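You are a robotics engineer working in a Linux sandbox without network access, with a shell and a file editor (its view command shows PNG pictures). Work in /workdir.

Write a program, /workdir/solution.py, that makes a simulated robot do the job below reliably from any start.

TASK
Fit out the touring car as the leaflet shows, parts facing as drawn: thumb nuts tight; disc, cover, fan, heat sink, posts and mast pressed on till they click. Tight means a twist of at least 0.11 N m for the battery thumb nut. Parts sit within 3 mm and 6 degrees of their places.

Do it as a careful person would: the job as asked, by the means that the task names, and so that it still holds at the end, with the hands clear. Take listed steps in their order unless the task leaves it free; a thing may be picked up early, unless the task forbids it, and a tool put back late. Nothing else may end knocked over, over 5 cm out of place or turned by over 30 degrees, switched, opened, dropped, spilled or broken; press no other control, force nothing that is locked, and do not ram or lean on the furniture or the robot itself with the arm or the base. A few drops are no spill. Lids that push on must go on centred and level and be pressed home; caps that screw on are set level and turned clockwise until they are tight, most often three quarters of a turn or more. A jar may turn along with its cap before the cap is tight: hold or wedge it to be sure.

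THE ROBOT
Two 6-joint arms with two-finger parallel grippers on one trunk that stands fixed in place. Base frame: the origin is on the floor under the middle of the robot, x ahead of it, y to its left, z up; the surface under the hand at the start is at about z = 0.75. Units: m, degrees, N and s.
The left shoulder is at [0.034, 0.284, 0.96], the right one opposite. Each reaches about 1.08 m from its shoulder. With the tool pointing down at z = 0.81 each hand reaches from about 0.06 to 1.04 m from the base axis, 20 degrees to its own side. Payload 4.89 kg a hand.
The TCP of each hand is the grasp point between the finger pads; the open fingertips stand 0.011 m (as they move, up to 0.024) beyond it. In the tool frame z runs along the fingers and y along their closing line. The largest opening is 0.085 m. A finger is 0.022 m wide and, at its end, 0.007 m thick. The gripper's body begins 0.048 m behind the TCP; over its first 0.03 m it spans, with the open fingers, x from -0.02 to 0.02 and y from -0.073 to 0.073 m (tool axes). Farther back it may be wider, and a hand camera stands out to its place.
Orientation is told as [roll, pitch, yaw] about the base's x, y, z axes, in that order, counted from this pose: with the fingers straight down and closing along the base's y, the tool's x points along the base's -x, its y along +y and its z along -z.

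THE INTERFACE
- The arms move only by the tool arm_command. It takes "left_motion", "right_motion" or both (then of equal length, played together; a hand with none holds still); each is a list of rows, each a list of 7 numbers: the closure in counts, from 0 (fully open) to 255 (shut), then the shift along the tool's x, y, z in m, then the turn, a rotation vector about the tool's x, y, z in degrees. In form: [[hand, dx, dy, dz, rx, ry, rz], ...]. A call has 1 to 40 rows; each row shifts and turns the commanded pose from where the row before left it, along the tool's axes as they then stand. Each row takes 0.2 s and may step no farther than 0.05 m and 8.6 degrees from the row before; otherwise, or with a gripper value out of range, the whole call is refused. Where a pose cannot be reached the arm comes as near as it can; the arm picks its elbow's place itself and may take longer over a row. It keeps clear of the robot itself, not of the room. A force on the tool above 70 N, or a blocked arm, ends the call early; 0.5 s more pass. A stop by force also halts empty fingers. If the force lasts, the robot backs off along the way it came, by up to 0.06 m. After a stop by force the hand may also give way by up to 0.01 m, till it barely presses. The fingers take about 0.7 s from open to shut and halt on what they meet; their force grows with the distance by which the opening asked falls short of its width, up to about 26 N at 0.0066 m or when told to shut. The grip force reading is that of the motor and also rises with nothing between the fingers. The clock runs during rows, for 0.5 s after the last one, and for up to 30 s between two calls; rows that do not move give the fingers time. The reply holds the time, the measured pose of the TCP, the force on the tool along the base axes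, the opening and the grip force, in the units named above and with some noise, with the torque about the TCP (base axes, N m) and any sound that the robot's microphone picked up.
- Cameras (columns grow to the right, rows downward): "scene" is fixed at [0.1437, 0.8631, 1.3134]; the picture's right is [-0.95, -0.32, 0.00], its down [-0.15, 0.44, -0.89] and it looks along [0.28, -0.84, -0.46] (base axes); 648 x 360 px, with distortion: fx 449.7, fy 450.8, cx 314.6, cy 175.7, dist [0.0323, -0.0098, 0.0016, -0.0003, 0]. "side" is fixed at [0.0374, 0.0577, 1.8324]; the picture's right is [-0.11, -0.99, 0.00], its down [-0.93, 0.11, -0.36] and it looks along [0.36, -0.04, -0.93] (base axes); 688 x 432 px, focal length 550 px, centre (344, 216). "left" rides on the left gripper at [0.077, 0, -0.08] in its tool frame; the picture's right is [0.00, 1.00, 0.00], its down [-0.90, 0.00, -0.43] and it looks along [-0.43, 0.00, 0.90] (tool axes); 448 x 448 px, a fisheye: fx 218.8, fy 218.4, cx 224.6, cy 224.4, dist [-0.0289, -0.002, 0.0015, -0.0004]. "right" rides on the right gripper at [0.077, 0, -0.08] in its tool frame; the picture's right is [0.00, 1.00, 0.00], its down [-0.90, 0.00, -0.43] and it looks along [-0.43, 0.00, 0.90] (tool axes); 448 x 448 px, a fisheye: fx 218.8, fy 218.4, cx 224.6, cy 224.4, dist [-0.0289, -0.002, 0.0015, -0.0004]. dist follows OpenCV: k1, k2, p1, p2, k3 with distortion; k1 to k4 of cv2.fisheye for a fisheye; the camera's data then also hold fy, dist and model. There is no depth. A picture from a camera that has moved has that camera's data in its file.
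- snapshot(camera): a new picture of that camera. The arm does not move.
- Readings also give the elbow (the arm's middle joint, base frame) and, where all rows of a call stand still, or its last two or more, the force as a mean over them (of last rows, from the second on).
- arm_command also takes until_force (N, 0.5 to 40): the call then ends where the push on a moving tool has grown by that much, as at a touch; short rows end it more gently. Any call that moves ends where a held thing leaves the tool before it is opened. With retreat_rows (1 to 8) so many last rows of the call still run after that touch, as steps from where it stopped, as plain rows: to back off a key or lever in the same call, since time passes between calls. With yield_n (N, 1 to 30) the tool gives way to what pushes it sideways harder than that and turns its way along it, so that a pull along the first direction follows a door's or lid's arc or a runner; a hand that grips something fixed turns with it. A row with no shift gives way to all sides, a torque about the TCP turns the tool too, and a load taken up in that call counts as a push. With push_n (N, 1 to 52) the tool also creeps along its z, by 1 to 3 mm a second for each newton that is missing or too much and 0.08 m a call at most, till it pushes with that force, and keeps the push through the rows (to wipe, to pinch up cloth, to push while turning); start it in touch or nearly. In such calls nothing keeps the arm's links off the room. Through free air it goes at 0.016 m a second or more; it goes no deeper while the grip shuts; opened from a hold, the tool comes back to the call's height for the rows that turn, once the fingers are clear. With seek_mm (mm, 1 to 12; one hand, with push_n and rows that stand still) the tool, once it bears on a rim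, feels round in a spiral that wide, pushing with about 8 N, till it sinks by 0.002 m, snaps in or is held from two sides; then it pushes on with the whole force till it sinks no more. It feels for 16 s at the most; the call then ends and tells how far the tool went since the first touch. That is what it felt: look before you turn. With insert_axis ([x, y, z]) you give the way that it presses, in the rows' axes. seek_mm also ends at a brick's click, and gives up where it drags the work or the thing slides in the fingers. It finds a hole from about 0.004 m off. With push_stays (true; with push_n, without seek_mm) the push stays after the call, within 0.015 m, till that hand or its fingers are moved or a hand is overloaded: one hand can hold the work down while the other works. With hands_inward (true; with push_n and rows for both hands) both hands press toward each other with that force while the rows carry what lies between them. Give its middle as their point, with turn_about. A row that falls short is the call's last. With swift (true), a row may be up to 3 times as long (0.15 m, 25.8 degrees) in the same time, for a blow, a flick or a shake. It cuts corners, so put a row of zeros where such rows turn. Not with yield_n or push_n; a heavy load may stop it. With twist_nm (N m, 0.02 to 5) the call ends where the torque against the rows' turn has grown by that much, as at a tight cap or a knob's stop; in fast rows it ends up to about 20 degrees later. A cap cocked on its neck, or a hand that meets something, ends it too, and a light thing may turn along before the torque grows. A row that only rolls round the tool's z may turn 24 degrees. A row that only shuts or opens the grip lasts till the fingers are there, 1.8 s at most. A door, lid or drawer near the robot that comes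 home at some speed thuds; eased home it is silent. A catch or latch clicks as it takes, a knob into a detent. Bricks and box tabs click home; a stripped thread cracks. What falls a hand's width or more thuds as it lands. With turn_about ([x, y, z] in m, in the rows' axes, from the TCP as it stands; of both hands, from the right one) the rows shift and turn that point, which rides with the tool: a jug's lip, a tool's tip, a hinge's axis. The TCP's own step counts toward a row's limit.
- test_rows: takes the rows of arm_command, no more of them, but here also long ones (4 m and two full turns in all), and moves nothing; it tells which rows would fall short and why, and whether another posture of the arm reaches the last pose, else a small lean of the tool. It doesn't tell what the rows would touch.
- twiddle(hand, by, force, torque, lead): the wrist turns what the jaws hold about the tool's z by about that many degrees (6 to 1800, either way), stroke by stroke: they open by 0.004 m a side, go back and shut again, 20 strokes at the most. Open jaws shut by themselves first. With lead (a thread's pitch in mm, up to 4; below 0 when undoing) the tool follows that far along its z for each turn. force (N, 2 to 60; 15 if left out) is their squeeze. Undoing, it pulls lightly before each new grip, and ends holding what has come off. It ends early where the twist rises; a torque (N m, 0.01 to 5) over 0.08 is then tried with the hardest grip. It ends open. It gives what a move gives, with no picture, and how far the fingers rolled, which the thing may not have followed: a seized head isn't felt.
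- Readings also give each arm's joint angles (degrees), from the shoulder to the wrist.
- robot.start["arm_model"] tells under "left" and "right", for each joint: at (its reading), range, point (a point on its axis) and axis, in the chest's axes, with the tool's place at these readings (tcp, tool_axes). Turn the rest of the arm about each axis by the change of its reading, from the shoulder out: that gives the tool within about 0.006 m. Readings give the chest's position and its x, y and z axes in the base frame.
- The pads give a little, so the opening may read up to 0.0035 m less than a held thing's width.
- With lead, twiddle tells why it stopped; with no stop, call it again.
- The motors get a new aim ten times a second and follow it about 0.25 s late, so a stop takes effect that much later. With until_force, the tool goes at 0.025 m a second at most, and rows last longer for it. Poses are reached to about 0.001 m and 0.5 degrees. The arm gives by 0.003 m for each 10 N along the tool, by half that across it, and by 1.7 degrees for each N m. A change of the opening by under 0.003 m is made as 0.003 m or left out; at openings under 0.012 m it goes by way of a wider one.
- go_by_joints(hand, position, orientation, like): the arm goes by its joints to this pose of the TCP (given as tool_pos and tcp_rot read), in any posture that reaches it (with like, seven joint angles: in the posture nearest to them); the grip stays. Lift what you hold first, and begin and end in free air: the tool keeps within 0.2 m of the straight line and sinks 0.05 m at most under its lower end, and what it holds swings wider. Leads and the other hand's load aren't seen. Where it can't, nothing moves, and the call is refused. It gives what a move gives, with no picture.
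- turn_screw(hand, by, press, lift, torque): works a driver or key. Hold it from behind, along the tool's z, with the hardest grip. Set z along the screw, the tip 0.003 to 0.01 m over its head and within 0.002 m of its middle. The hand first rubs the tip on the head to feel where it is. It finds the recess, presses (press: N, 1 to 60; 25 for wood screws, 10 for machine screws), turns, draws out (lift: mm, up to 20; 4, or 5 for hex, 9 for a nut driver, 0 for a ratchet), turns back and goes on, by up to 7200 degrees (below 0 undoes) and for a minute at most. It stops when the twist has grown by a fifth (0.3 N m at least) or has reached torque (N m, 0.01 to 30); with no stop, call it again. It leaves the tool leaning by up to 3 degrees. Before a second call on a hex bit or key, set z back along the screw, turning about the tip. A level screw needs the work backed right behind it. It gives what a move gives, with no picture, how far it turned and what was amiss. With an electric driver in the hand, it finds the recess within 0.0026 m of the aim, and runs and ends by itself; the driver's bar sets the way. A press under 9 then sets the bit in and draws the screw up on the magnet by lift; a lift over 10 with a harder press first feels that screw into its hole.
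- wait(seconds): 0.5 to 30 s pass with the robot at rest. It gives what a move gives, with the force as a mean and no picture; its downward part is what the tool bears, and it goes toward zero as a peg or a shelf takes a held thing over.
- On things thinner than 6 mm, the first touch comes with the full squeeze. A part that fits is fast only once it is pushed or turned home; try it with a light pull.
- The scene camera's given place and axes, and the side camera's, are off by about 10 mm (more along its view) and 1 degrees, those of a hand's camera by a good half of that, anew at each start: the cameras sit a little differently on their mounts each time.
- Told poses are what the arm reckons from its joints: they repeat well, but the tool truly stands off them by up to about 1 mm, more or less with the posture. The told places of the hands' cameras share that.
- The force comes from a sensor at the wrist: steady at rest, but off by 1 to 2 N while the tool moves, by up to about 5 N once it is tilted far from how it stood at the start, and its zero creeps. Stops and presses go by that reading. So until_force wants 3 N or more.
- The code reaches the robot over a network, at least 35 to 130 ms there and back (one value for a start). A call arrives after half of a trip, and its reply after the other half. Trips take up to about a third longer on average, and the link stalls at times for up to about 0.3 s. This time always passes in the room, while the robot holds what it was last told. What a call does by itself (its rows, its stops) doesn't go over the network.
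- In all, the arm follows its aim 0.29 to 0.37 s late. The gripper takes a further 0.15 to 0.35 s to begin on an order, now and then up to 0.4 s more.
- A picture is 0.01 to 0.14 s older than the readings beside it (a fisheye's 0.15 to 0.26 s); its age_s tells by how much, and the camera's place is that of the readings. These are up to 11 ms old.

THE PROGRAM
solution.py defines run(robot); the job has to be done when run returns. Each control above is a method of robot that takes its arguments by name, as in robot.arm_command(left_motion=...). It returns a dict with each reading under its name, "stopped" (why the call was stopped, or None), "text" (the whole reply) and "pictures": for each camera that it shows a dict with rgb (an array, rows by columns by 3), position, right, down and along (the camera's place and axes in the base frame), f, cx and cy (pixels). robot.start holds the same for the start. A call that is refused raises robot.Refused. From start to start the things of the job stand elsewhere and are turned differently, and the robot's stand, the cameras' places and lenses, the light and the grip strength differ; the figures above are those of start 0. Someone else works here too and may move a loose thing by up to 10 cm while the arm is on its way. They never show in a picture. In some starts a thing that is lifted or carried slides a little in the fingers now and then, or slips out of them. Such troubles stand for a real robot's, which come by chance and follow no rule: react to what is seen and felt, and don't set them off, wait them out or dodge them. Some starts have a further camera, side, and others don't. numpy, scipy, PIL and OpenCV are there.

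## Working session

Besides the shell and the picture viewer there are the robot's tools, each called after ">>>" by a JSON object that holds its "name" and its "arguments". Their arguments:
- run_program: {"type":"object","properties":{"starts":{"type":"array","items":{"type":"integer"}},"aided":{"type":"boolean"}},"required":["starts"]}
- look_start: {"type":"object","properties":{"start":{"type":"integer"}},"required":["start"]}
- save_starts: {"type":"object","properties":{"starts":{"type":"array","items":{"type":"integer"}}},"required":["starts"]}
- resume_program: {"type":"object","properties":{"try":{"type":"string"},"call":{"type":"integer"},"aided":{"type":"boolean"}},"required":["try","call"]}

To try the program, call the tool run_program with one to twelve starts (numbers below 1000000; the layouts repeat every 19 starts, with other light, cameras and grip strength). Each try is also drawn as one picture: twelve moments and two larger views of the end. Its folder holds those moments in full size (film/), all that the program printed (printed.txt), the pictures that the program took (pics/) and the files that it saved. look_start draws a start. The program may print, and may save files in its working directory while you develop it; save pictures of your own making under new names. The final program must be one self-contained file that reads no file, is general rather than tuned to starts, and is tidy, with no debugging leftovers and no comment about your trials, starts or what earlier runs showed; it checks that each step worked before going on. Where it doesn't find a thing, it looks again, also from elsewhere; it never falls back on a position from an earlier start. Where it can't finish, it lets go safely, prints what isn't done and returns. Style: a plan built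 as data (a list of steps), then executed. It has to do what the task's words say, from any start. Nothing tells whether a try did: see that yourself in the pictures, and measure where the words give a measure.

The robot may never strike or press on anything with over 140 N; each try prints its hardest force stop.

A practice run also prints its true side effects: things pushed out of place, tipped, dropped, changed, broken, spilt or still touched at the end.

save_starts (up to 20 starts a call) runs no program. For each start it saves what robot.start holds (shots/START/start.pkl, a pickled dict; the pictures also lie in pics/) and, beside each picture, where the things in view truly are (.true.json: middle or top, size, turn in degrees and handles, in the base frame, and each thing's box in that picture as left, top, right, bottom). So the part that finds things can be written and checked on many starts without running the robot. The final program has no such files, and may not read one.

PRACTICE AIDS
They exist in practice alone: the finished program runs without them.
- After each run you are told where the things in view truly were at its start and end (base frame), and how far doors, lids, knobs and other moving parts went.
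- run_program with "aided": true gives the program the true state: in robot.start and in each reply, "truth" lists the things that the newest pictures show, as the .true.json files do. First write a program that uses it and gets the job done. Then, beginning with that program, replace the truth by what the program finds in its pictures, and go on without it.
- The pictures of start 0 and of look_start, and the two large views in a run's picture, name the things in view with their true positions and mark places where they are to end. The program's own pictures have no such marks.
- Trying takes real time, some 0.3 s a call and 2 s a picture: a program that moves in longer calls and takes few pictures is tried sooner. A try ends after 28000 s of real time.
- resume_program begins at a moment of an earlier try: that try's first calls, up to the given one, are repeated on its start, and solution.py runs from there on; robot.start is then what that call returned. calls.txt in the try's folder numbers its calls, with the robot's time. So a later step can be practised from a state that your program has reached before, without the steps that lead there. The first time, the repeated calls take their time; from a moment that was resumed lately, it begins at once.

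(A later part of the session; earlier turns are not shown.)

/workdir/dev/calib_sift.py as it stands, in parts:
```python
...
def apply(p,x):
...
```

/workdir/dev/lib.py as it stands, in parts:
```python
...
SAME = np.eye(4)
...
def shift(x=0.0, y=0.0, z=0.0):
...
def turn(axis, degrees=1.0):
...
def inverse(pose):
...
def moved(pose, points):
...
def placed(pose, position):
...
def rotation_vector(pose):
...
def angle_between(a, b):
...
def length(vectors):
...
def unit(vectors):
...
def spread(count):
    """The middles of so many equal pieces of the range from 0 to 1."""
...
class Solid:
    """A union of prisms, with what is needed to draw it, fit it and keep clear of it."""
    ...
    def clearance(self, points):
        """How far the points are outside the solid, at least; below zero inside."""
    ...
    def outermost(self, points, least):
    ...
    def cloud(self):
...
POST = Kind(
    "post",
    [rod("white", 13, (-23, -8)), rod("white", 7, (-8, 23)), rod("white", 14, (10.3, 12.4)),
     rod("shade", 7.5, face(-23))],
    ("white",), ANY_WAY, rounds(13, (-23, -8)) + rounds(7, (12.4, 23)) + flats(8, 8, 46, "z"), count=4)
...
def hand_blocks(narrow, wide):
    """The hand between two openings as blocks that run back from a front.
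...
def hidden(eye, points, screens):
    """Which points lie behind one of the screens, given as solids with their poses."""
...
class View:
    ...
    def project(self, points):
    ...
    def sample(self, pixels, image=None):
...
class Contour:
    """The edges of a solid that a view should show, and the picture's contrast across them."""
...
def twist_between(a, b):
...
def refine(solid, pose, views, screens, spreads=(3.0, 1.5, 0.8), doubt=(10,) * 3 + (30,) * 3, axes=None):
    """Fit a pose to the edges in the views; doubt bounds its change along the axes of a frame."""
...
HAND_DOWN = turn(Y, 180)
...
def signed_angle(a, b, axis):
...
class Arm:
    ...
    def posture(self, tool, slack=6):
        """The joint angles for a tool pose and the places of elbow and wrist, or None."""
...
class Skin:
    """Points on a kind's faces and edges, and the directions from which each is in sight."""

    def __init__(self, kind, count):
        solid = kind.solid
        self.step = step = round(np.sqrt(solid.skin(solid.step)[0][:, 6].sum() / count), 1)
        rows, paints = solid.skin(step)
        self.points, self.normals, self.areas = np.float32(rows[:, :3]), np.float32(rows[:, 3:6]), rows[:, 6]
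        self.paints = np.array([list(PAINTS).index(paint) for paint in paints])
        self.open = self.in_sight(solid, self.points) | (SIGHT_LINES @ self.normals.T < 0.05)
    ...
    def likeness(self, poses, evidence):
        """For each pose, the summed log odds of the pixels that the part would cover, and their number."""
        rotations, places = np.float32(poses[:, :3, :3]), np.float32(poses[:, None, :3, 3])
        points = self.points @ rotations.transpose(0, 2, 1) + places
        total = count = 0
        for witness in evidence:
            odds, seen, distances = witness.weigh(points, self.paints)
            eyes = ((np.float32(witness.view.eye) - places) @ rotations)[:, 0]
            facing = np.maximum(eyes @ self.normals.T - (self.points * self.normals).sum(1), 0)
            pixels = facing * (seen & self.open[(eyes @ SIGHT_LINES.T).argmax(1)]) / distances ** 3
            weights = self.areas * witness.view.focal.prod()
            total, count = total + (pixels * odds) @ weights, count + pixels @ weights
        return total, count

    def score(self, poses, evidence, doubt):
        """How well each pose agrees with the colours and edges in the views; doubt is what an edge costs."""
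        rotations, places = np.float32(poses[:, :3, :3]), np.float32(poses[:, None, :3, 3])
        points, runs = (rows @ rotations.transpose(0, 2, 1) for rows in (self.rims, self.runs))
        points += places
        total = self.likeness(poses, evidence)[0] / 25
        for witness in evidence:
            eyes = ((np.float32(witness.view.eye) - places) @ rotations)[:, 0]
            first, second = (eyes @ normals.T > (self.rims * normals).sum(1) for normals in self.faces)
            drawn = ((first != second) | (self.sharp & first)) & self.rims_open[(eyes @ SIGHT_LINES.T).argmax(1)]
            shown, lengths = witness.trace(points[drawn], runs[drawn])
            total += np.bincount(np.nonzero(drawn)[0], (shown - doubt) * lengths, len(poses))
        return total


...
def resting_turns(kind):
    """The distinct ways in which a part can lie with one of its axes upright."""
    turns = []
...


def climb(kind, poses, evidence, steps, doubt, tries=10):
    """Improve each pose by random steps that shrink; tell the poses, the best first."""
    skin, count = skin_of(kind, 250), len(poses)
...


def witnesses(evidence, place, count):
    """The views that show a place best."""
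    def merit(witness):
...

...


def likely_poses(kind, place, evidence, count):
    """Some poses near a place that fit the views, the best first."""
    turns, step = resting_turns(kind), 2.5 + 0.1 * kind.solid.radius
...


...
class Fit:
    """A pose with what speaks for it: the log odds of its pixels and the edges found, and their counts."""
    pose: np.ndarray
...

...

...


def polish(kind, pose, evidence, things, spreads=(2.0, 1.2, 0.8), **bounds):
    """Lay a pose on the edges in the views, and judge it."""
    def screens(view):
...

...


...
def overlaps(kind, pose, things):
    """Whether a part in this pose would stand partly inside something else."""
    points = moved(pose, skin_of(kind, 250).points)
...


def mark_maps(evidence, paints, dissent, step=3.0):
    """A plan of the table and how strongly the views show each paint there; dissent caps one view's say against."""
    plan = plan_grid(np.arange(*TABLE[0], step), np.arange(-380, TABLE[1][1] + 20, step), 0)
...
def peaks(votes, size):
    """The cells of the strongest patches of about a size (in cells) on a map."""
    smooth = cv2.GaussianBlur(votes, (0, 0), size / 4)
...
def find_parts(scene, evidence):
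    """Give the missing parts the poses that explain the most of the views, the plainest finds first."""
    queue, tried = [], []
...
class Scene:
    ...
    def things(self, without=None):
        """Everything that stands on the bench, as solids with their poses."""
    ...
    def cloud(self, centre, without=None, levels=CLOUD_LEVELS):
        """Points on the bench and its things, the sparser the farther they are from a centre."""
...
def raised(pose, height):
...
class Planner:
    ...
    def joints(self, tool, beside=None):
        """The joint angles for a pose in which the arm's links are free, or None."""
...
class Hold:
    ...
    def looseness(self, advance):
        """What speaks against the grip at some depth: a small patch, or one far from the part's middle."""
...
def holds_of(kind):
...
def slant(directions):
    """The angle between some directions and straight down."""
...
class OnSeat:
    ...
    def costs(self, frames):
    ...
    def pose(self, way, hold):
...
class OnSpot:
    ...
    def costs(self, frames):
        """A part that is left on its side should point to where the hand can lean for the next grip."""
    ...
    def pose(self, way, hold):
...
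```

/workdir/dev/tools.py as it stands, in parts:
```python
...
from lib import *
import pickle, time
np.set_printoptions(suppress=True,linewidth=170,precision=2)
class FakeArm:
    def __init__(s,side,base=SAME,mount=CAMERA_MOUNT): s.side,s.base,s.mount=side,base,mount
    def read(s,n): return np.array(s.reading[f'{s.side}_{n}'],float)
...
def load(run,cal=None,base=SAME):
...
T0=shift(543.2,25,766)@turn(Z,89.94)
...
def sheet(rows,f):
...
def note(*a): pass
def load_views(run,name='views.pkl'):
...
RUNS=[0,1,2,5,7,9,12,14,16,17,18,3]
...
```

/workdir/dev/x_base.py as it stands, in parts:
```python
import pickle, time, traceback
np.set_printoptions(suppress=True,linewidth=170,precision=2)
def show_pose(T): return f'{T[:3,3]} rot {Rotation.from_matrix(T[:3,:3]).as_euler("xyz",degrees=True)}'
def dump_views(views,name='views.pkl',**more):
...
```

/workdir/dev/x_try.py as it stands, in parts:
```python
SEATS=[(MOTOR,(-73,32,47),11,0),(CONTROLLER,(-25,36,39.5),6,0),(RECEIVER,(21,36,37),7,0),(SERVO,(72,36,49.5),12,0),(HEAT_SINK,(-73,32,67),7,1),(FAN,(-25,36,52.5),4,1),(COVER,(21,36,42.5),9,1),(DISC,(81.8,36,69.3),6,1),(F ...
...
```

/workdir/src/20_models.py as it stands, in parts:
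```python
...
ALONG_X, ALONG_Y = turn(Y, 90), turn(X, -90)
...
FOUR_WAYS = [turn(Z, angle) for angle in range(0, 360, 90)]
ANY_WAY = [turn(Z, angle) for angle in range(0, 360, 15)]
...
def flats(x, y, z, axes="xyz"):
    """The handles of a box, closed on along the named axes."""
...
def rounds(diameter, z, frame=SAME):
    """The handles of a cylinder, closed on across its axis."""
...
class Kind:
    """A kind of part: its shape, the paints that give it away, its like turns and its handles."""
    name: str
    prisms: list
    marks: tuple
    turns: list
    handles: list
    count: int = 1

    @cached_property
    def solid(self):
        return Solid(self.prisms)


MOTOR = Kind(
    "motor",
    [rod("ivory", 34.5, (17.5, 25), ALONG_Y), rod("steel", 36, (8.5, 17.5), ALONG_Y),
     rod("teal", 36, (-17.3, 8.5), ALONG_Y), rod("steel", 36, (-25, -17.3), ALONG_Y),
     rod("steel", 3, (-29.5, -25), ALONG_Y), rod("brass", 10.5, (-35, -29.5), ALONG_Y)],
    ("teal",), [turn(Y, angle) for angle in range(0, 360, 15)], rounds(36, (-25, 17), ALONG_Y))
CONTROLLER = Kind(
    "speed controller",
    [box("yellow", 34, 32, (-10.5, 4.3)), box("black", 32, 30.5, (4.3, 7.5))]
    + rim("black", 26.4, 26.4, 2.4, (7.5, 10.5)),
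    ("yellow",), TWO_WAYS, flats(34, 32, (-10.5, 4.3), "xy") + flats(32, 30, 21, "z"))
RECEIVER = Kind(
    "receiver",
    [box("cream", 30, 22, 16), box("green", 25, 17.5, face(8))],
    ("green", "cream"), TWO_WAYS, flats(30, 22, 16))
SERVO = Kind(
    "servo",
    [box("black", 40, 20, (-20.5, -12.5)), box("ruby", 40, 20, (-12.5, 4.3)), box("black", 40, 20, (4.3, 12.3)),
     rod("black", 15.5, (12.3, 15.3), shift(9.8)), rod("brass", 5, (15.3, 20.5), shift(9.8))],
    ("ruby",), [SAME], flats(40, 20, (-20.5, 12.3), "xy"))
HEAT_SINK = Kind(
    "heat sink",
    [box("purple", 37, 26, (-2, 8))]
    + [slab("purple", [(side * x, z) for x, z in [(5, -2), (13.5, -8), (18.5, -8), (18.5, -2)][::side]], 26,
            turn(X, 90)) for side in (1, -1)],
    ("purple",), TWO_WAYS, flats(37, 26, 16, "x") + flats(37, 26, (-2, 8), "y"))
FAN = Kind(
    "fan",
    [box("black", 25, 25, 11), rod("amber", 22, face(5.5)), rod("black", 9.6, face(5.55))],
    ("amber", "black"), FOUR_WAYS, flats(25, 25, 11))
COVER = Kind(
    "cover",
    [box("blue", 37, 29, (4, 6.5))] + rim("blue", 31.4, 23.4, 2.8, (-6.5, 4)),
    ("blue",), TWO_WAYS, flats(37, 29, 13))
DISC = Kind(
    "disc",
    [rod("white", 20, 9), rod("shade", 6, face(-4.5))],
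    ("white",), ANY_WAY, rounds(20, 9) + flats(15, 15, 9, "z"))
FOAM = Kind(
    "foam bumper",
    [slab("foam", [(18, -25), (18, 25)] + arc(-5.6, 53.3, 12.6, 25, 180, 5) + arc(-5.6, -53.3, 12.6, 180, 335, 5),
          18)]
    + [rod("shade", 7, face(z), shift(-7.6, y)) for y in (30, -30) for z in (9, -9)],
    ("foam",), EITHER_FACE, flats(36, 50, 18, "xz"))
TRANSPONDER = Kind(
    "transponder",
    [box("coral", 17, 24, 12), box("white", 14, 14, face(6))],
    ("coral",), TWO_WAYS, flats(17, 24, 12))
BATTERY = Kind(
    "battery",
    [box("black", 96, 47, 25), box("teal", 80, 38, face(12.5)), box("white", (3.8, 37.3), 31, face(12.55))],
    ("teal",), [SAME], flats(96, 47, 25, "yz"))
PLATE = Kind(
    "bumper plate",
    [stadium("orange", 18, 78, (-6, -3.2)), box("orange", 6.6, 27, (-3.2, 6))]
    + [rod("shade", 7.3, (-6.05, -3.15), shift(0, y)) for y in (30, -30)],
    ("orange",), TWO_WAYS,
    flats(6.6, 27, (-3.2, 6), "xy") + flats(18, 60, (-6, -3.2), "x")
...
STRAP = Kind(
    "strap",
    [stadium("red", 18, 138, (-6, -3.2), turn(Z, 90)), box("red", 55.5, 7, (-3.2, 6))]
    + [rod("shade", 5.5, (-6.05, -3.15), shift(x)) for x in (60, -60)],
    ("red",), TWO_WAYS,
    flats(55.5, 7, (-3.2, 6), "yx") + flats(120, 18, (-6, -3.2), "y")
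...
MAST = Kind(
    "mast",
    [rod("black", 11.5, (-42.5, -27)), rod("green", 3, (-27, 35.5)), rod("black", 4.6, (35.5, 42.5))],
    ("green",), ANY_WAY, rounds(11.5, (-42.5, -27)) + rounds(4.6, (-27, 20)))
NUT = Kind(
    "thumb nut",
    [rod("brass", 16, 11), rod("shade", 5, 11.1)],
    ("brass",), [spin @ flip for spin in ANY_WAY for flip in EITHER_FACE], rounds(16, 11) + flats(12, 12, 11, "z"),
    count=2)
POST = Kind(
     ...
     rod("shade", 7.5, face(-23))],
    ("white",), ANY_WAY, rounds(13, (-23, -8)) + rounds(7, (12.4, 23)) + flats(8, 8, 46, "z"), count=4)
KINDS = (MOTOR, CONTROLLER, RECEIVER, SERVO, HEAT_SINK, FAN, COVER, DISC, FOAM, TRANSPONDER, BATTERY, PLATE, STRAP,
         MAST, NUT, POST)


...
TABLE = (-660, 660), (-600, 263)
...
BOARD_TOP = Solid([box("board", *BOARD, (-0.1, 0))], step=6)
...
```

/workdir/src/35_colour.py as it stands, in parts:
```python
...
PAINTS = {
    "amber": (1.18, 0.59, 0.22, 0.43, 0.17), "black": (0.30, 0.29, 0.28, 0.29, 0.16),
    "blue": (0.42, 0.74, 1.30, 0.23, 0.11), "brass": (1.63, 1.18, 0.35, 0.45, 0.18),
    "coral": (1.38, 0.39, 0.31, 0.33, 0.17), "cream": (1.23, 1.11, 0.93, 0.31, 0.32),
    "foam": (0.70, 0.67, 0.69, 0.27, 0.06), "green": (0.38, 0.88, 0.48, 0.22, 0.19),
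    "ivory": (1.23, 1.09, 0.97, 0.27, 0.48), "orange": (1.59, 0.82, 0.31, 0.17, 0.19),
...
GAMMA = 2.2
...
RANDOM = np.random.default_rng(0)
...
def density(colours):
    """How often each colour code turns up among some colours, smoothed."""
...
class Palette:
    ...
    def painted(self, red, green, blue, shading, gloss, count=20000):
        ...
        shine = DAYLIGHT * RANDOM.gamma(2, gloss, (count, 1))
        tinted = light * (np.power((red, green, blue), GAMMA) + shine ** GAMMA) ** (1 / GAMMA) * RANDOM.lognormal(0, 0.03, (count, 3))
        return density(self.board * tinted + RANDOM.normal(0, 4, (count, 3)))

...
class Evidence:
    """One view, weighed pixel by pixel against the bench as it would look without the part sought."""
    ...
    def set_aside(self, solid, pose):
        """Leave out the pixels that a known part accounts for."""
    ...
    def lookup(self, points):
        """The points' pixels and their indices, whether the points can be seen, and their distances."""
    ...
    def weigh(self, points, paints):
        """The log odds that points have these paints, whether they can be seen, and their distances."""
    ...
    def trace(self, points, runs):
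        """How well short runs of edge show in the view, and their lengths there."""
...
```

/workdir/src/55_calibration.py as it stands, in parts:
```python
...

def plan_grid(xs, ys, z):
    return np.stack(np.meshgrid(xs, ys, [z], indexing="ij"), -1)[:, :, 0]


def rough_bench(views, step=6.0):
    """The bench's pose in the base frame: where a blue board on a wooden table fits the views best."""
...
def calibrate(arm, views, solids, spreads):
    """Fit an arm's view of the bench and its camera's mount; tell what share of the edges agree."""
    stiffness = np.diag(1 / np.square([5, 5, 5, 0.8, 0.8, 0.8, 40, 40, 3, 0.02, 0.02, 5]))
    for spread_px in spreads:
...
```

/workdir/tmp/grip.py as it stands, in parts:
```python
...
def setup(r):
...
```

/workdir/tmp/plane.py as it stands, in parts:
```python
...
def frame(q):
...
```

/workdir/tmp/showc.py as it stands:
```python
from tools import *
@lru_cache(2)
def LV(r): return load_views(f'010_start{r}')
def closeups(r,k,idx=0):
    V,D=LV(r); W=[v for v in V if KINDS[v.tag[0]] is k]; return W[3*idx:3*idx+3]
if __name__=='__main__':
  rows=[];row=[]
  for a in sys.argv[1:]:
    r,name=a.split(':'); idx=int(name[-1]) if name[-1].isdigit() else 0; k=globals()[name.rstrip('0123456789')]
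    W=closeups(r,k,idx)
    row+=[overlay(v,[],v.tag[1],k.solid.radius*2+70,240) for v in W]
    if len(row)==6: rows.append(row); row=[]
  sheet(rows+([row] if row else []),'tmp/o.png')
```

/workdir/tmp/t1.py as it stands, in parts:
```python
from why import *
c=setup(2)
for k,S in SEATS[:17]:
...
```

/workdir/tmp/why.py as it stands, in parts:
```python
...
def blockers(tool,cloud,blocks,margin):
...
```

```bash
cd /workdir && sed -i 's/c=setup(2)/c=setup(7)/' tmp/t1.py && ./py tmp/t1.py
```

```text
[array([184.,  30.,  73.]), array([228.,  98.,   7.]), array([197., 217.,  -9.]), array([149., 111.,   7.])]
0  | None 1.7s | None 0.5s | c31.1 1/0 w13+10/10 1.0s
45  | None 0.6s | None 0.6s | c31.1 1/0 w13+10/10 0.6s
90  | None 0.6s | None 0.6s | c31.1 1/0 w13+10/10 0.6s
135  | None 0.9s | None 1.0s | c31.1 1/0 w13+10/10 0.9s
180  | None 0.8s | None 0.8s | c8.9 44/45 w13+4/4 0.8s
225  | None 0.7s | None 0.7s | c31.1 1/0 w13+10/10 0.8s
270  | None 0.6s | None 0.6s | c31.1 1/0 w13+10/10 0.7s
315  | None 0.9s | None 0.9s | c31.1 1/0 w13+10/10 0.8s
```

```bash
cd /workdir && cat > tmp/t1.py <<'E'
from why import *
c=setup(7)
for k,S in SEATS[:17]:
    P=[p for p in c.scene.parts if p.kind is k and p.seat is None]; P[0].pose=P[0].seat=S
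print(inverse(c.arms[0].base)[:3,3], c.arms[0].linkage.ranges.tolist())
def why(pl,T):
    if pl.arm.posture(T) is None: return 'r'
    if pl.joints(T) is None: return 'l'
    return '#'
for place in [(300,-66,20),(300,30,20),(260,150,20),(0,160,20),(-300,30,20),(184,30,70),(-150,28,100)]:
  for lean in (30,45,60):
    s=''
    for a in c.arms:
      pl=c.planners[a]
      for flip in (0,180):
        s+=' '+''.join(why(pl,placed(turn(Z,h)@turn(Y,lean)@HAND_DOWN@turn(Z,flip),place)) for h in range(0,360,30))
      s+=' |'
    print(place,lean,s)
p=[p for p in c.scene.parts if p.kind is POST and p.seat is None][0]
p.pose=shift(300,-66,7.3)@turn(X,-89)
holds,frames=holds_of(POST); cloud=c.scene.cloud(p.place,p)
ax=p.pose[:3,:3]@frames; s,ro=slant(ax[...,2]),abs(slant(ax[...,1])-90); put=slant(frames[...,2])
for i in np.flatnonzero((s<66)&(ro<5)&(put<66)):
    h=holds[i]
    if h.width!=13 or h.frame[0,0]<0: continue
    T=p.pose@h.frame; b=blockers(T,cloud,hand_blocks(h.width,h.width+4.4),0.6); adv=min(h.deepest,b[0])
    b2=blockers(SEATS[17][1]@h.frame,c.scene.cloud(SEATS[17][1][:3,3],p),hand_blocks(h.width,h.width+4.4),0.6)
    if h.looseness(adv)<9: print(round(s[i]),round(put[i]),round(h.deepest,1),b,round(h.looseness(adv),1),b2,round(h.looseness(min(adv,b2[0])),1))
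E
./py tmp/t1.py
```

```text
[693.28 -24.64 766.58] [[-170.0, 170.0], [-95.0, 112.0], [2.0, 164.0], [-66.0, 273.0], [-170.0, 170.0], [-175.0, 175.0]]
(300, -66, 20) 30  ###r######## #########r## | rrr#r##rrrrr rrr####rrrrr |
(300, -66, 20) 45  ###r######## #########r## | rrr#r##rrrrr rrr####rrrrr |
(300, -66, 20) 60  lllrll##rrrl llllll##rrrl | rrrlrllrrrrr rrrllllrrrrr |
(300, 30, 20) 30  ###r######## #########r## | rr##r###rrrr rr######rrrr |
(300, 30, 20) 45  ###r######## #########r## | rr##r###rrrr rr######rrrr |
(300, 30, 20) 60  l#lrl#####ll l#lll####rll | rr#lrll#rrrr rr#llll#rrrr |
(260, 150, 20) 30  ###r######## #########r## | r#########rr r#########rr |
(260, 150, 20) 45  ###r######## #########r## | r########rrr r########rrr |
(260, 150, 20) 60  ##lrl#####ll ##lll###rrll | rr#lrrl##rrr rr#llll##rrr |
(0, 160, 20) 30  ##r######### ########r### | ####r####### ##########r# |
(0, 160, 20) 45  ##r######### ########r### | ####r####### ##########r# |
(0, 160, 20) 60  #lrl######## #lll####r### | ##llrl###### ##llll###rr# |
(-300, 30, 20) 30  ####rrrrrrrr ####rrrrrrrr | ###r######## #########r## |
(-300, 30, 20) 45  ####rrrrrrr# ####rrrrrrr# | ###r######## #########r## |
(-300, 30, 20) 60  llrlrrrrrrr# llllrrrrrrr# | #llrl#l##### #llll#l#rr## |
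(184, 30, 70) 30  ############ #########r## | r###r####rrr r########rrr |
(184, 30, 70) 45  ############ ########rr## | r###r####rrr r########rrr |
(184, 30, 70) 60  ##lr######## ##ll####rr## | rr##r###rrrr rr##l###rrrr |
(-150, 28, 100) 30  ##r###rrrr## ######rrrr## | ############ #########r## |
(-150, 28, 100) 45  ##r###rrrrr# ######rrrrr# | ###r######## #########r## |
(-150, 28, 100) 60  ##r##rrrrrr# #####rrrrrr# | ###r######## #########rr# |
```

```bash
cd /workdir && cat > tmp/t1.py <<'E'
from why import *
c=setup(7)
for k,S in SEATS[:17]:
    P=[p for p in c.scene.parts if p.kind is k and p.seat is None]; P[0].pose=P[0].seat=S
p=[p for p in c.scene.parts if p.kind is POST and p.seat is None][0]
p.pose=shift(300,-66,7.3)@turn(X,-89)
holds,frames=holds_of(POST); cloud=c.scene.cloud(p.place,p); cl2=c.scene.cloud(SEATS[17][1][:3,3],p)
ax=p.pose[:3,:3]@frames; s,ro=slant(ax[...,2]),abs(slant(ax[...,1])-90); put=slant(frames[...,2])
for i in np.flatnonzero((s<66)&(ro<5)&(put<66)):
    h=holds[i]
    if h.width!=13 or h.frame[2,0]<0: continue
    T=p.pose@h.frame; b=blockers(T,cloud,hand_blocks(h.width,h.width+4.4),0.6); adv=min(h.deepest,b[0])
    b2=[round(h.looseness(min(adv,blockers(raised(SEATS[17][1],l)@turn(Z,a)@h.frame,cl2,hand_blocks(h.width,h.width+4.4),0.6)[0])),1) for l in (0,4) for a in (90,180)]
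    if h.looseness(h.deepest)<9: print(round(s[i]),round(put[i]),round(h.deepest,1),b[:2],round(h.looseness(adv),1),b2)
E
./py tmp/t1.py
```

```text
29 60 6.4 (8.2, 0) 2.7 [inf, inf, inf, inf]
29 60 6.4 (6.8, 0) 1.3 [inf, inf, inf, inf]
29 60 6.4 (6.0, 0) 0.7 [inf, inf, inf, inf]
29 60 6.4 (4.6, 0) 0.5 [inf, inf, inf, inf]
29 60 6.4 (3.9, 0) 0.3 [inf, inf, inf, inf]
29 60 6.4 (2.4, 0) 0.6 [inf, inf, inf, inf]
29 60 6.4 (1.7, 0) 0.9 [inf, inf, inf, inf]
29 60 6.4 (0.2, 0) 2.4 [inf, inf, inf, inf]
29 60 6.4 (-0.5, 0) 4.0 [inf, inf, inf, inf]
29 60 6.4 (-2.0, 0) inf [inf, inf, inf, inf]
29 60 6.4 (-3.4, 0) inf [inf, inf, inf, inf]
29 60 6.4 (-4.1, 0) inf [inf, inf, inf, inf]
44 45 7.8 (2.0, 8) inf [inf, inf, inf, inf]
44 45 7.8 (-0.7, 8) inf [inf, inf, inf, inf]
44 45 7.8 (-3.5, 8) inf [inf, inf, inf, inf]
44 45 7.8 (-3.5, 8) inf [inf, inf, inf, inf]
44 45 7.8 (-3.5, 8) inf [inf, inf, inf, inf]
44 45 7.8 (-8.4, 8) inf [inf, inf, inf, inf]
44 45 7.8 (-8.4, 8) inf [inf, inf, inf, inf]
44 45 7.8 (-8.4, 8) inf [inf, inf, inf, inf]
44 45 7.8 (-15.3, 8) inf [inf, inf, inf, inf]
44 45 7.8 (-15.3, 8) inf [inf, inf, inf, inf]
59 30 8.8 (-57.5, 8) inf [inf, inf, inf, inf]
59 30 8.8 (-66.1, 8) inf [inf, inf, inf, inf]
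59 30 8.8 (-66.1, 8) inf [inf, inf, inf, inf]
59 30 8.8 (-74.7, 8) inf [inf, inf, inf, inf]
59 30 8.8 (-74.7, 8) inf [inf, inf, inf, inf]
59 30 8.8 (-74.7, 8) inf [inf, inf, inf, inf]
```

```bash
cd /workdir && sed -i 's/h.frame\[2,0\]<0/h.frame[2,0]>0/; s/if h.looseness(h.deepest)<9: print(round(s\[i\]),/if h.looseness(adv)<9 and s[i]>40: print(blockers(raised(SEATS[17][1],4)@turn(Z,90)@h.frame,cl2,hand_blocks(h.width,h.width+4.4),0.6),round(s[i]),/' tmp/t1.py && ./py tmp/t1.py
```

```text
(-5.6, 0, array([195., -46.,  57.], dtype=float32)) 44 45 7.8 (-1.1, 0) 3.6 [inf, inf, inf, inf]
(-7.7, 0, array([198., -46.,  57.], dtype=float32)) 44 45 7.8 (-0.1, 0) 2.2 [inf, inf, inf, inf]
(-9.8, 0, array([201., -43.,  57.], dtype=float32)) 44 45 7.8 (2.0, 0) 1.1 [inf, inf, inf, inf]
(-12.1, 0, array([205., -38.,  57.], dtype=float32)) 44 45 7.8 (4.1, 0) 0.9 [inf, inf, inf, inf]
(-14.1, 0, array([207., -23.,  57.], dtype=float32)) 44 45 7.8 (6.2, 0) 0.9 [inf, inf, inf, inf]
(-15.7, 0, array([210., -23.,  57.], dtype=float32)) 44 45 7.8 (8.3, 0) 1.4 [inf, inf, inf, inf]
(-15.7, 0, array([210., -23.,  57.], dtype=float32)) 44 45 7.8 (10.4, 0) 3.6 [inf, inf, inf, inf]
(-3.3, 0, array([197., -46.,  57.], dtype=float32)) 59 30 8.8 (-2.5, 0) 5.2 [inf, inf, inf, inf]
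(-4.0, 0, array([198., -46.,  57.], dtype=float32)) 59 30 8.8 (1.3, 0) 1.2 [inf, inf, inf, inf]
(-5.5, 0, array([201., -43.,  57.], dtype=float32)) 59 30 8.8 (3.9, 0) 0.7 [inf, inf, inf, inf]
(-6.9, 0, array([204., -40.,  57.], dtype=float32)) 59 30 8.8 (7.7, 0) 0.6 [inf, inf, inf, inf]
(-7.8, 0, array([206., -23.,  57.], dtype=float32)) 59 30 8.8 (11.6, 0) 1.6 [inf, inf, inf, inf]
```

```bash
cd /workdir && for s in 0 1 2 3 5 7 9 12 14 16 17 18; do echo -n "$s: "; grep -hE "^(left|right)" runs/008_start$s/printed.txt | cut -c1-11 | tr '\n' ' '; done; echo; cat tmp/find.py | head -30; cat > tmp/t1.py <<'E'
from tools import *
for r in RUNS:
    V,D=load_views(f'008_start{r}')
    print(r,[(s,round(float(np.mean([(v.rgb.min(2)>250).mean() for v in V if v.side==s])),2)) for s in('left','right')],end=' ')
V,D=load_views('008_start3')
sheet([[v.rgb[::2,::2,::-1] for v in V if v.side=='right'][:5]],'tmp/o.png')
E
./py tmp/t1.py
```

```text
0: left 0.7132 right 0.772 left [-5.83 right [-1.5 1: left 0.7749 right 0.773 left [-4.16 right [  0. 2: left 0.7716 right 0.734 left [-2.47 right [ 1.7 3: left 0.7569 right 0.176 left [ 0.55 right [  1. 5: left 0.7710 right 0.768 left [ 0.06 right [3.84 7: left 0.7583 right 0.770 left [ -0.5 right [0.16 9: left 0.7607 right 0.777 left [ 3.7  right [ -1. 12: left 0.7618 right 0.774 left [ 0.55 right [ 2.3 14: left 0.7560 right 0.689 left [ 1.43 right [ -1. 16: left 0.7821 right 0.726 left [-3.38 right [-1.3 17: left 0.7770 right 0.789 left [ 2.25 right [-4.6 18: left 0.7789 right 0.762 left [-1.56 right [ 6.8 
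from tools import *
def find(r):
    V,D=load_views(f'008_start{r}')
    if r==3: V=[v for v in V if v.arm.side=='left']
    L=refine(LEAFLET,D['leaflet'],V,lambda v:[v.hand,(CAR,SAME)],(3,1.5),(20,20,.3,.1,.1,5))
    sc=Scene([Part(k) for k in KINDS for _ in range(k.count)],L); t=time.time()
    for a in {v.arm for v in V}: a.palette=Palette([v for v in V if v.arm is a],sc.things())
    E=[Evidence(v,sc.things()) for v in V]
    find_parts(sc,E)
    T=truths(D['truth'],D['A']['left'].base); out=[]
    for p in sc.parts:
        if p.pose is None: out.append(f'{p.kind.name}:MISSING'); continue
        c=[(length(moved(p.pose,(p.kind.solid.corners.min(0)+p.kind.solid.corners.max(0))/2)-P[:3,3]),P,tl) for k,P,tl in T if k is p.kind]
        tilt=np.degrees(np.arccos(p.pose[2,2])); s=f'{p.kind.name[:4]}{p.info.odds/p.info.pixels:.1f}/{p.info.found/(p.info.edges+10):.2f}'
        if c:
            d,P,tl=min(c,key=lambda x:x[0])
            if p.kind is POST and d>20: s+=f't{tilt:.0f}'
            else:
                a=alike(p.kind,p.pose,P@turn(Z,180)) if tl<1 else abs(tilt-tl)
                if p.kind in(MOTOR,FOAM) and tl>=1: a=0
                if p.kind in(NUT,): a=min(a,abs(180-a))
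                if d>3 or a>8: s+=f' !!d{d:.0f} a{a:.0f} t{tilt:.0f}/{tl}'
        else: s+=f't{tilt:.0f}'
        out+=[s]*bool('!!' in s or p.info.support<.55)
    print(r,f'{time.time()-t:.0f}s',' '.join(out),flush=True)
    pickle.dump(dict(leaflet=L,parts=[(KINDS.index(p.kind),p.pose) for p in sc.parts]),open(f'tmp/found{r}.pkl','wb'))
    return V,sc
if __name__=='__main__':
    for r in map(int,sys.argv[1:]): find(r)
0 [('left', 0.0), ('right', 0.01)] 1 [('left', 0.0), ('right', 0.0)] 2 [('left', 0.03), ('right', 0.0)] 5 [('left', 0.01), ('right', 0.01)] 7 [('left', 0.0), ('right', 0.0)] 9 [('left', 0.01), ('right', 0.0)] 12 [('left', 0.0), ('right', 0.0)] 14 [('left', 0.01), ('right', 0.0)] 16 [('left', 0.0), ('right', 0.0)] 17 [('left', 0.01), ('right', 0.01)] 18 [('left', 0.0), ('right', 0.0)] 3 [('left', 0.0), ('right', 0.45)] 
```

View /workdir/tmp/o.png

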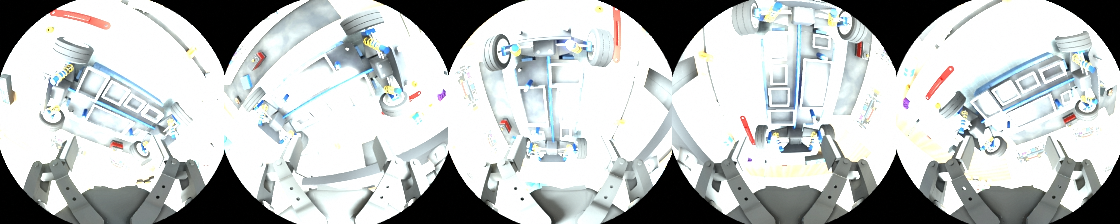

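```bash
cd /workdir && cp -r src src_v1 && python3 - <<'E'
import re
def sub(f,a,b,n=1):
    s=open(f).read(); assert s.count(a)>=1,(f,a); open(f,'w').write(s.replace(a,b) if n==0 else s.replace(a,b,n))
f='src/20_models.py'
sub(f,'''    """A kind of part: its shape, the paints that give it away, its like turns and its handles."""
    name: str
    prisms: list
    marks: tuple
    turns: list
    handles: list
    count: int = 1

    @cached_property
    def solid(self):
        return Solid(self.prisms)
''','''    """A kind of part: its shape, the paints that give it away, the turns that keep its shape, and its handles."""
    name: str
    prisms: list
    marks: tuple
    turns: list
    handles: list
    lettering: tuple = ()

    @cached_property
    def solid(self):
        return Solid(self.prisms)

    @cached_property
    def axis(self):
        """The axis of a round part."""
        return unit(rotation_vector(self.turns[2])) if len(self.turns) >= len(ANY_WAY) else None

    @property
    def fits(self):
        """The turns in which the part may be fitted: lettering round it has to face up."""
        return [SAME] if self.lettering else self.turns
''')
sub(f,'''    ("teal",), [turn(Y, angle) for angle in range(0, 360, 15)], rounds(36, (-25, 17), ALONG_Y))''',
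'''    ("teal",), [turn(Y, angle) for angle in range(0, 360, 15)],
    rounds(36, (-25, 17), ALONG_Y) + flats(12, (-35, 25), 12, "y"), lettering=((-68, -60), (-51, -33), (-23, 71)))''')
sub(f,'''flats(12, 12, 11, "z"),
    count=2)''','''flats(12, 12, 11, "z"))''')
sub(f,''' + flats(8, 8, 46, "z"), count=4)
KINDS = (MOTOR, CONTROLLER, RECEIVER, SERVO, HEAT_SINK, FAN, COVER, DISC, FOAM, TRANSPONDER, BATTERY, PLATE, STRAP,
         MAST, NUT, POST)
''',''' + flats(8, 8, 46, "z"))
''')
sub('dev/tools.py','import pickle, time\n','import pickle, time\nKINDS = (MOTOR, CONTROLLER, RECEIVER, SERVO, HEAT_SINK, FAN, COVER, DISC, FOAM, TRANSPONDER, BATTERY, PLATE, STRAP, MAST, NUT, POST)\n')
sub('dev/x_base.py','import pickle, time, traceback\n','import pickle, time, traceback\nKINDS = (MOTOR, CONTROLLER, RECEIVER, SERVO, HEAT_SINK, FAN, COVER, DISC, FOAM, TRANSPONDER, BATTERY, PLATE, STRAP, MAST, NUT, POST)\n')
sub('src/55_calibration.py','[5, 5, 5, 0.8','[5, 5, 10, 0.8')
f='src/35_colour.py'
sub(f,'''        tinted = light * (np.power((red, green, blue), GAMMA) + shine ** GAMMA) ** (1 / GAMMA) * RANDOM.lognormal(0, 0.03, (count, 3))
        return density(self.board * tinted + RANDOM.normal(0, 4, (count, 3)))''','''        tinted = light * (np.power((red, green, blue), GAMMA) + shine ** GAMMA) ** (1 / GAMMA)
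        return density(self.board * tinted * RANDOM.lognormal(0, 0.03, (count, 3)) + RANDOM.normal(0, 4, (count, 3)))''')
E
cat > src/45_search.py <<'E'
# ---------------------------------------------------------------------------------------------
# Finding parts
# ---------------------------------------------------------------------------------------------

SIGHT_LINES = Rotation.random(150, random_state=0).apply(Z)
FACES_UP = [SAME, turn(X, 180), turn(X, 90), turn(X, -90), turn(Y, 90), turn(Y, -90)]
# The share of its edges that a find needs, a view's say against a mark, and the seeds for each part.
SEARCH_ROUNDS = (0.57, 2, 1), (0.55, 2, 2), (0.5, 1, 2), (0.44, 0.4, 3), (0.42, 0.2, 4), (0.36, 1, 4)


class Skin:
    """Points on a kind's faces and edges, and the directions from which each is in sight."""

    def __init__(self, kind, count):
        solid = kind.solid
        self.step = step = round(np.sqrt(solid.skin(solid.step)[0][:, 6].sum() / count), 1)
        rows, paints = solid.skin(step)
        self.points, self.normals, self.areas = np.float32(rows[:, :3]), np.float32(rows[:, 3:6]), rows[:, 6]
        self.paints = np.array([list(PAINTS).index(paint) for paint in paints])
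        self.open = self.in_sight(solid, self.points) | (SIGHT_LINES @ self.normals.T < 0.05)

        rows = np.float32([[*(a + share * (b - a)), *((b - a) / len(shares)), *first, *second]
                           for prism in solid.prisms for a, b, first, second in prism.edges() if length(b - a) > 0.6
                           for shares in [spread(length(b - a) / (1.3 * step))] for share in shares])
        rows = rows[solid.outermost(rows[:, :3], -0.3)]
        self.rims, self.runs, self.faces = rows[:, :3], rows[:, 3:6], (rows[:, 6:9], rows[:, 9:])
        self.sharp = (self.faces[0] * self.faces[1]).sum(1) < 0.8
        self.rims_open = self.in_sight(solid, self.rims + 0.7 * unit(sum(self.faces)))

    @staticmethod
    def in_sight(solid, points):
        return np.array([~hidden(500 * line, points, [(solid, SAME)]) for line in SIGHT_LINES])

    def likeness(self, poses, evidence):
        """For each pose, the summed log odds of the pixels that the part would cover, and their number."""
        rotations, places = np.float32(poses[:, :3, :3]), np.float32(poses[:, None, :3, 3])
        points = self.points @ rotations.transpose(0, 2, 1) + places
        total = count = 0
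        for witness in evidence:
            odds, seen, distances = witness.weigh(points, self.paints)
            eyes = ((np.float32(witness.view.eye) - places) @ rotations)[:, 0]
            facing = np.maximum(eyes @ self.normals.T - (self.points * self.normals).sum(1), 0)
            pixels = facing * (seen & self.open[(eyes @ SIGHT_LINES.T).argmax(1)]) / distances ** 3
            weights = self.areas * witness.view.focal.prod()
            total, count = total + (pixels * odds) @ weights, count + pixels @ weights
        return total, count

    def score(self, poses, evidence, doubt):
        """How well each pose agrees with the colours and edges in the views; doubt is what an edge costs."""
        rotations, places = np.float32(poses[:, :3, :3]), np.float32(poses[:, None, :3, 3])
        points, runs = (rows @ rotations.transpose(0, 2, 1) for rows in (self.rims, self.runs))
        points += places
        total = self.likeness(poses, evidence)[0] / 25
        for witness in evidence:
            eyes = ((np.float32(witness.view.eye) - places) @ rotations)[:, 0]
            first, second = (eyes @ normals.T > (self.rims * normals).sum(1) for normals in self.faces)
            drawn = ((first != second) | (self.sharp & first)) & self.rims_open[(eyes @ SIGHT_LINES.T).argmax(1)]
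            shown, lengths = witness.trace(points[drawn], runs[drawn])
            total += np.bincount(np.nonzero(drawn)[0], (shown - doubt) * lengths, len(poses))
        return total


skin_of = lru_cache(maxsize=None)(Skin)


def alike(kind, a, b):
    """The angle between two poses of a part, leaving out the turns that keep its shape."""
    return min(angle_between(a @ like, b) for like in kind.turns)


def distinct(kind, poses):
    kept = []
    for pose in poses:
        if all(alike(kind, pose, other) > 12 or length((pose - other)[:3, 3]) > 3 for other in kept):
            kept.append(pose)
    return kept


@lru_cache(maxsize=None)
def resting_turns(kind):
    """The distinct ways in which a part can lie with one of its axes upright."""
    turns = [turn(Z, heading) @ face_up for heading, face_up in product(range(0, 360, 20), FACES_UP)]
    return np.array(distinct(kind, [pose for pose in turns
                                    if kind is MAST or np.ptp(moved(pose, kind.solid.corners)[:, 2]) < 62]))


def squared(kind, pose):
    """The like pose of a round part in which its x axis is level."""
    if kind.axis is None:
        return pose
    level = np.cross(pose[:3, :3] @ kind.axis, Z)
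    return pose @ turn(kind.axis, signed_angle(X, level @ pose[:3, :3], kind.axis)) if length(level) > 0.2 else pose


def lettered(kind, pose, views):
    """The like pose of a round part in which its lettering lies where the views show it."""
    angles = np.arange(-180, 180)
    normals = np.c_[np.sin(np.radians(angles)), 0 * angles, np.cos(np.radians(angles))]
    letters = np.any([(angles >= start) & (angles <= end) for start, end in kind.lettering], 0)
    rows = np.array([-11, -10, -6.5, -5.5, -4.5, -3.5, 1, 2])
    points, votes = moved(pose, 18 * normals[:, None] + rows[:, None] * Y), np.zeros(len(angles))
    for view in views:
        red, green, _ = np.moveaxis(view.sample(view.project(points)), -1, 0)
        plain = [0, 1, -2, -1]
        contrast = (red[:, 2:-2].mean(1) - red[:, plain].mean(1)) / ((green - red)[:, plain].mean(1) + 20)
        facing = (unit(view.eye - points[:, 4]) * (normals @ pose[:3, :3].T)).sum(1)
        clear = (facing > 0.3) & ((green - red)[:, plain].mean(1) > 15) & ~hidden(view.eye, points[:, 4], [view.hand])
        votes += clear * facing * (np.clip(contrast / 0.3, 0, 1) - 0.4)
    scores = np.array([votes @ np.roll(letters, angle) for angle in angles])
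    best = angles[scores > scores.max() - 0.8]
    return pose @ turn(Y, np.degrees(np.angle(np.exp(1j * np.radians(best)).sum())))


@dataclass
class Fit:
    """A pose with what speaks for it: the log odds of its pixels and the edges found, and their counts."""
    pose: np.ndarray
    odds: float
    pixels: float
    found: float
    edges: float

    @property
    def score(self):
        return self.odds / 25 + 2.5 * self.found - 1.15 * self.edges

    @property
    def support(self):
        return self.found / (self.edges + 10) * (self.odds > 0)


@dataclass
class Finder:
    """Fits a kind of part to some views, among known things and on a floor of known heights."""
    kind: Kind
    evidence: list
    things: list
    floor: object = ground

    def gaps_below(self, poses):
        points = np.vstack([skin_of(self.kind, 250).points, self.kind.solid.corners])
        points = points @ poses[:, :3, :3].transpose(0, 2, 1) + poses[:, None, :3, 3]
        return (points[..., 2] - self.floor(points)).min(1)

    def climb(self, poses, steps, doubt, tries=10):
        """Improve each pose by random steps that shrink; tell the poses, the best first."""
        skin, count = skin_of(self.kind, 250), len(poses)
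        levers = np.array([length(np.cross(skin.points, axis)).max() for axis in (X, Y, Z)])
        for step in steps:
            trials = np.repeat(poses, tries, 0)
            twists = RANDOM.normal(0, step, (len(trials), 6)) * (RANDOM.random((len(trials), 6)) < 0.5)
            twists[::tries] = 0
            trials[:, :3, 3] += (trials[:, :3, :3] @ twists[:, :3, None])[..., 0]
            trials[:, :3, :3] = trials[:, :3, :3] @ Rotation.from_rotvec(twists[:, 3:] / levers).as_matrix()
            gaps = self.gaps_below(trials)
            trials[:, 2, 3] -= np.where(np.arange(len(trials)) % tries > tries / 3, gaps, np.minimum(gaps, 0))
            scores = skin.score(trials, self.evidence, doubt).reshape(count, tries)
            poses = trials[np.arange(count) * tries + scores.argmax(1)]
        return poses[np.argsort(-scores.max(1))]

    def likely_poses(self, place, count):
        """Some poses near a place that fit the views, the best first."""
        turns, radius = resting_turns(self.kind), self.kind.solid.radius
        poses, step = np.repeat(turns, 700 // len(turns), 0), 2.5 + 0.1 * radius
        poses[:, :3, 3] = place + RANDOM.normal(0, 2 + 0.2 * radius, (len(poses), 3))
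        poses[:, 2, 3] -= self.gaps_below(poses)
        scores = skin_of(self.kind, 250).score(poses, self.evidence, 0.1).reshape(len(turns), -1)
        poses = poses.reshape(len(turns), -1, 4, 4)[np.arange(len(turns)), scores.argmax(1)]
        poses = self.climb(poses[np.argsort(-scores.max(1))[:4 * count]], np.geomspace(step, step / 2, 6), 0.1)
        return self.climb(poses[:count], np.geomspace(step * 0.7, 0.4, 22), 0.25)

    def polish(self, pose, spreads=(2.0, 1.2, 0.8), **bounds):
        """Lay a pose on the edges in the views, and judge it."""
        def screens(view):
            return self.things + [view.hand, (BOARD_TOP, SAME)]

        solid, views = self.kind.solid, [witness.view for witness in self.evidence]
        pose = refine(solid, pose, views, screens, spreads, **bounds)
        (odds,), (pixels,) = skin_of(self.kind, 1200).likeness(pose[None], self.evidence)
        found, edges = np.sum([Contour(view, solid, pose, screens(view), 2).support() for view in views], 0)
        return Fit(pose, odds, pixels, found, edges)

    def locate(self, expected):
        """The best fit near an expected pose, after comparing it with the same shape turned over and about."""
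        kind = self.kind
        poses = distinct(kind, self.likely_poses(expected[:3, 3], 8))[:3]
        turned = distinct(kind, [poses[0] @ spin @ face_up for face_up in FACES_UP for spin in FOUR_WAYS])[1:]
        poses += list(self.climb(np.array(turned), np.geomspace(2, 0.4, 8), 0.3)[:3])
        return max(map(self.polish, distinct(kind, poses) + [expected]), key=lambda fit: fit.score)

    def in_fingers(self, tool, hold):
        """The hold on a part as one view shows it: the pads leave it free to slide and turn between them."""
        expected, pads = tool @ inverse(hold), tool @ shift(z=15)
        poses = np.array([pads @ shift(x, 0, z) @ turn(Y, angle) @ inverse(pads) @ expected for x, z, angle in
                          product(np.arange(-10, 11, 2), np.arange(-4, 15, 2), range(-40, 41, 8))])
        scores = skin_of(self.kind, 250).score(poses, self.evidence, 0.25)
        usual, *others = (self.polish(pose, doubt=(3, 0.3, 3, 0.5, 8, 0.5), axes=tool)
                          for pose in [expected] + distinct(self.kind, poses[np.argsort(-scores)[:12]])[:3])
        fit = max([usual] + [fit for fit in others if fit.score > usual.score + 6], key=lambda fit: fit.score)
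        x, _, z, _, angle, _ = twist_between(pads, fit.pose @ inverse(expected) @ pads)
        across, along = 0.79 * x + 0.61 * z, 0.79 * z - 0.61 * x
        slid = np.hypot(np.hypot(across / 1.3, along / 4), angle / 6) > 1
        note(f"      hand: {fit.support:.2f} usual={fit is usual} across {across:.1f} along {along:.1f} turn {angle:.1f} slid={slid}")
        return inverse(fit.pose) @ tool if slid and fit.support > 0.25 else hold


def witnesses(evidence, place, count):
    """The views that show a place best."""
    def merit(witness):
        *_, seen, distances = witness.lookup(place + 12 * np.array([0 * X, X, -X, Y, -Y]))
        return seen.mean() / distances[0] ** 2

    return [witness for witness in sorted(evidence, key=merit, reverse=True)[:count] if merit(witness) > 0]


def overlaps(kind, pose, things):
    """Whether a part in this pose would stand partly inside something else."""
    points = moved(pose, skin_of(kind, 250).points)
    return any((solid.clearance(moved(inverse(other), points)) < -2).mean() > 0.06 for solid, other in things)


def plan_grid(xs, ys, z):
    return np.stack(np.meshgrid(xs, ys, [z], indexing="ij"), -1)[:, :, 0]


def mark_maps(evidence, paints, dissent, floor, step=3.0):
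    """A plan of the table and how strongly the views show each paint there; dissent caps one view's say against."""
    plan = plan_grid(np.arange(*TABLE[0], step), np.arange(-380, TABLE[1][1] + 20, step), 0)
    indices, heights, maps = np.array([list(PAINTS).index(paint) for paint in paints]), floor(plan + 200 * Z), []
    for height in (6, 18, 45):
        plan[..., 2] = heights + height
        votes, counts = np.zeros((len(paints), *plan.shape[:2]), np.float32), np.ones(plan.shape[:2], np.float32)
        for witness in evidence:
            near = length(plan - witness.view.eye) < 400
            odds, seen, _ = witness.weigh(np.float32(plan[near]), indices[:, None])
            votes[:, near] += seen * np.maximum(odds, -dissent)
            counts[near] += seen
        maps.append(np.maximum(votes / counts, 0))
    plan[..., 2] = heights + 10
    return plan, dict(zip(paints, np.max(maps, 0)))


def peaks(votes, size):
    """The cells of the strongest patches of about a size (in cells) on a map."""
    smooth = cv2.GaussianBlur(votes, (0, 0), size / 4)
    cells = np.argwhere((smooth == cv2.dilate(smooth, np.ones((2 * int(size / 2) + 1,) * 2))) & (smooth > 0.02))
    return sorted(map(tuple, cells), key=lambda cell: -smooth[cell])[:20]


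def find_parts(scene, views, floor=ground, rounds=SEARCH_ROUNDS):
    """Give the missing parts the poses that explain the most of the views, the plainest finds first."""
    evidence, queue, tried = [Evidence(view, scene.things()) for view in views], [], []

    def consider(kind, place):
        tried.append((kind, place))
        finder = Finder(kind, witnesses(evidence, place, 5), scene.things(), floor)
        if finder.evidence:
            queue.append((finder.polish(finder.likely_poses(place, 5)[0], (1.5, 0.8)), kind, finder.evidence))

    for least, dissent, seeds in rounds:
        missing = [part for part in scene.parts if part.pose is None]
        kinds = [part.kind for part in missing]
        if not kinds:
            break
        plan, maps = mark_maps(evidence, sorted({paint for kind in kinds for paint in kind.marks}), dissent, floor)
        for kind in dict.fromkeys(kinds):
            for paint in kind.marks[:seeds]:
                places = [plan[cell] for cell in peaks(maps[paint], kind.solid.radius / 3)]
                places = [place for place in places if all(k is not kind or length(place - p) > 9 for k, p in tried)]
                for place in places[:kinds.count(kind) * seeds]:
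                    consider(kind, place)
        doubtful = []
        while queue:
            entry = fit, kind, near = queue.pop(int(np.argmax([entry[0].score for entry in queue])))
            part = next((part for part in missing if part.kind is kind and part.pose is None), None)
            left = skin_of(kind, 1200).likeness(fit.pose[None], near)[1][0] / (fit.pixels + 1)
            if part is None or left < 0.5 or overlaps(kind, fit.pose, scene.things()):
                continue
            if any(length(fit.pose[:3, 3] - place) < 8 for place in part.mirages):
                continue
            if fit.support < least:
                doubtful.append(entry)
                continue
            part.pose = fit.pose
            for witness in evidence:
                witness.set_aside(kind.solid, fit.pose)
        queue += doubtful
E
python3 - <<'E'
f='/workdir/src/55_calibration.py'; s=open(f).read()
a='''def plan_grid(xs, ys, z):
    return np.stack(np.meshgrid(xs, ys, [z], indexing="ij"), -1)[:, :, 0]


'''
assert a in s; open(f,'w').write(s.replace(a,''))
E
cat > tmp/t1.py <<'E'
from showc import *
for r in (1,7,16,17,18,5,9,12,14):
    V,D=LV(r); L=pickle.load(open(f'tmp/loc{r}.pkl','rb')); i=next(i for i in L if KINDS[V[i].tag[0]] is MOTOR)
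    P=squared(MOTOR,L[i][0]); out=[]
    for W in (V[i:i+3],V[i:i+1],V[i+1:i+2],V[i+2:i+3]):
        Q=lettered(MOTOR,P,W); out.append(round(signed_angle(Z,Q[:3,2],Q[:3,1]),1))
    print(r,out)
V,D=load_views('013_start2'); W=[v for v in V if KINDS[v.tag[1]] is MOTOR and v.tag[0]=='seated']
Q=lettered(MOTOR,shift(-73,32.8,47.3),W); print(signed_angle(Z,Q[:3,2],Q[:3,1]))
V=load('007_start0','007_start0',inverse(T0))
E
./py tmp/t1.py
```

```text
1 [np.float64(0.5), np.float64(0.5), np.float64(0.5), np.float64(-0.5)]
7 [np.float64(-0.0), np.float64(-0.5), np.float64(0.5), np.float64(0.5)]
16 [np.float64(0.5), np.float64(-0.5), np.float64(-0.5), np.float64(1.0)]
17 [np.float64(1.5), np.float64(2.5), np.float64(-0.5), np.float64(1.5)]
18 [np.float64(1.5), np.float64(1.0), np.float64(0.5), np.float64(1.5)]
5 [np.float64(0.5), np.float64(0.0), np.float64(1.5), np.float64(0.5)]
9 [np.float64(85.5), np.float64(130.6), np.float64(85.5), np.float64(85.0)]
12 [np.float64(-122.5), np.float64(-122.5), np.float64(-139.0), np.float64(-164.8)]
14 [np.float64(112.0), np.float64(111.0), np.float64(103.7), np.float64(112.0)]
-90.0
```

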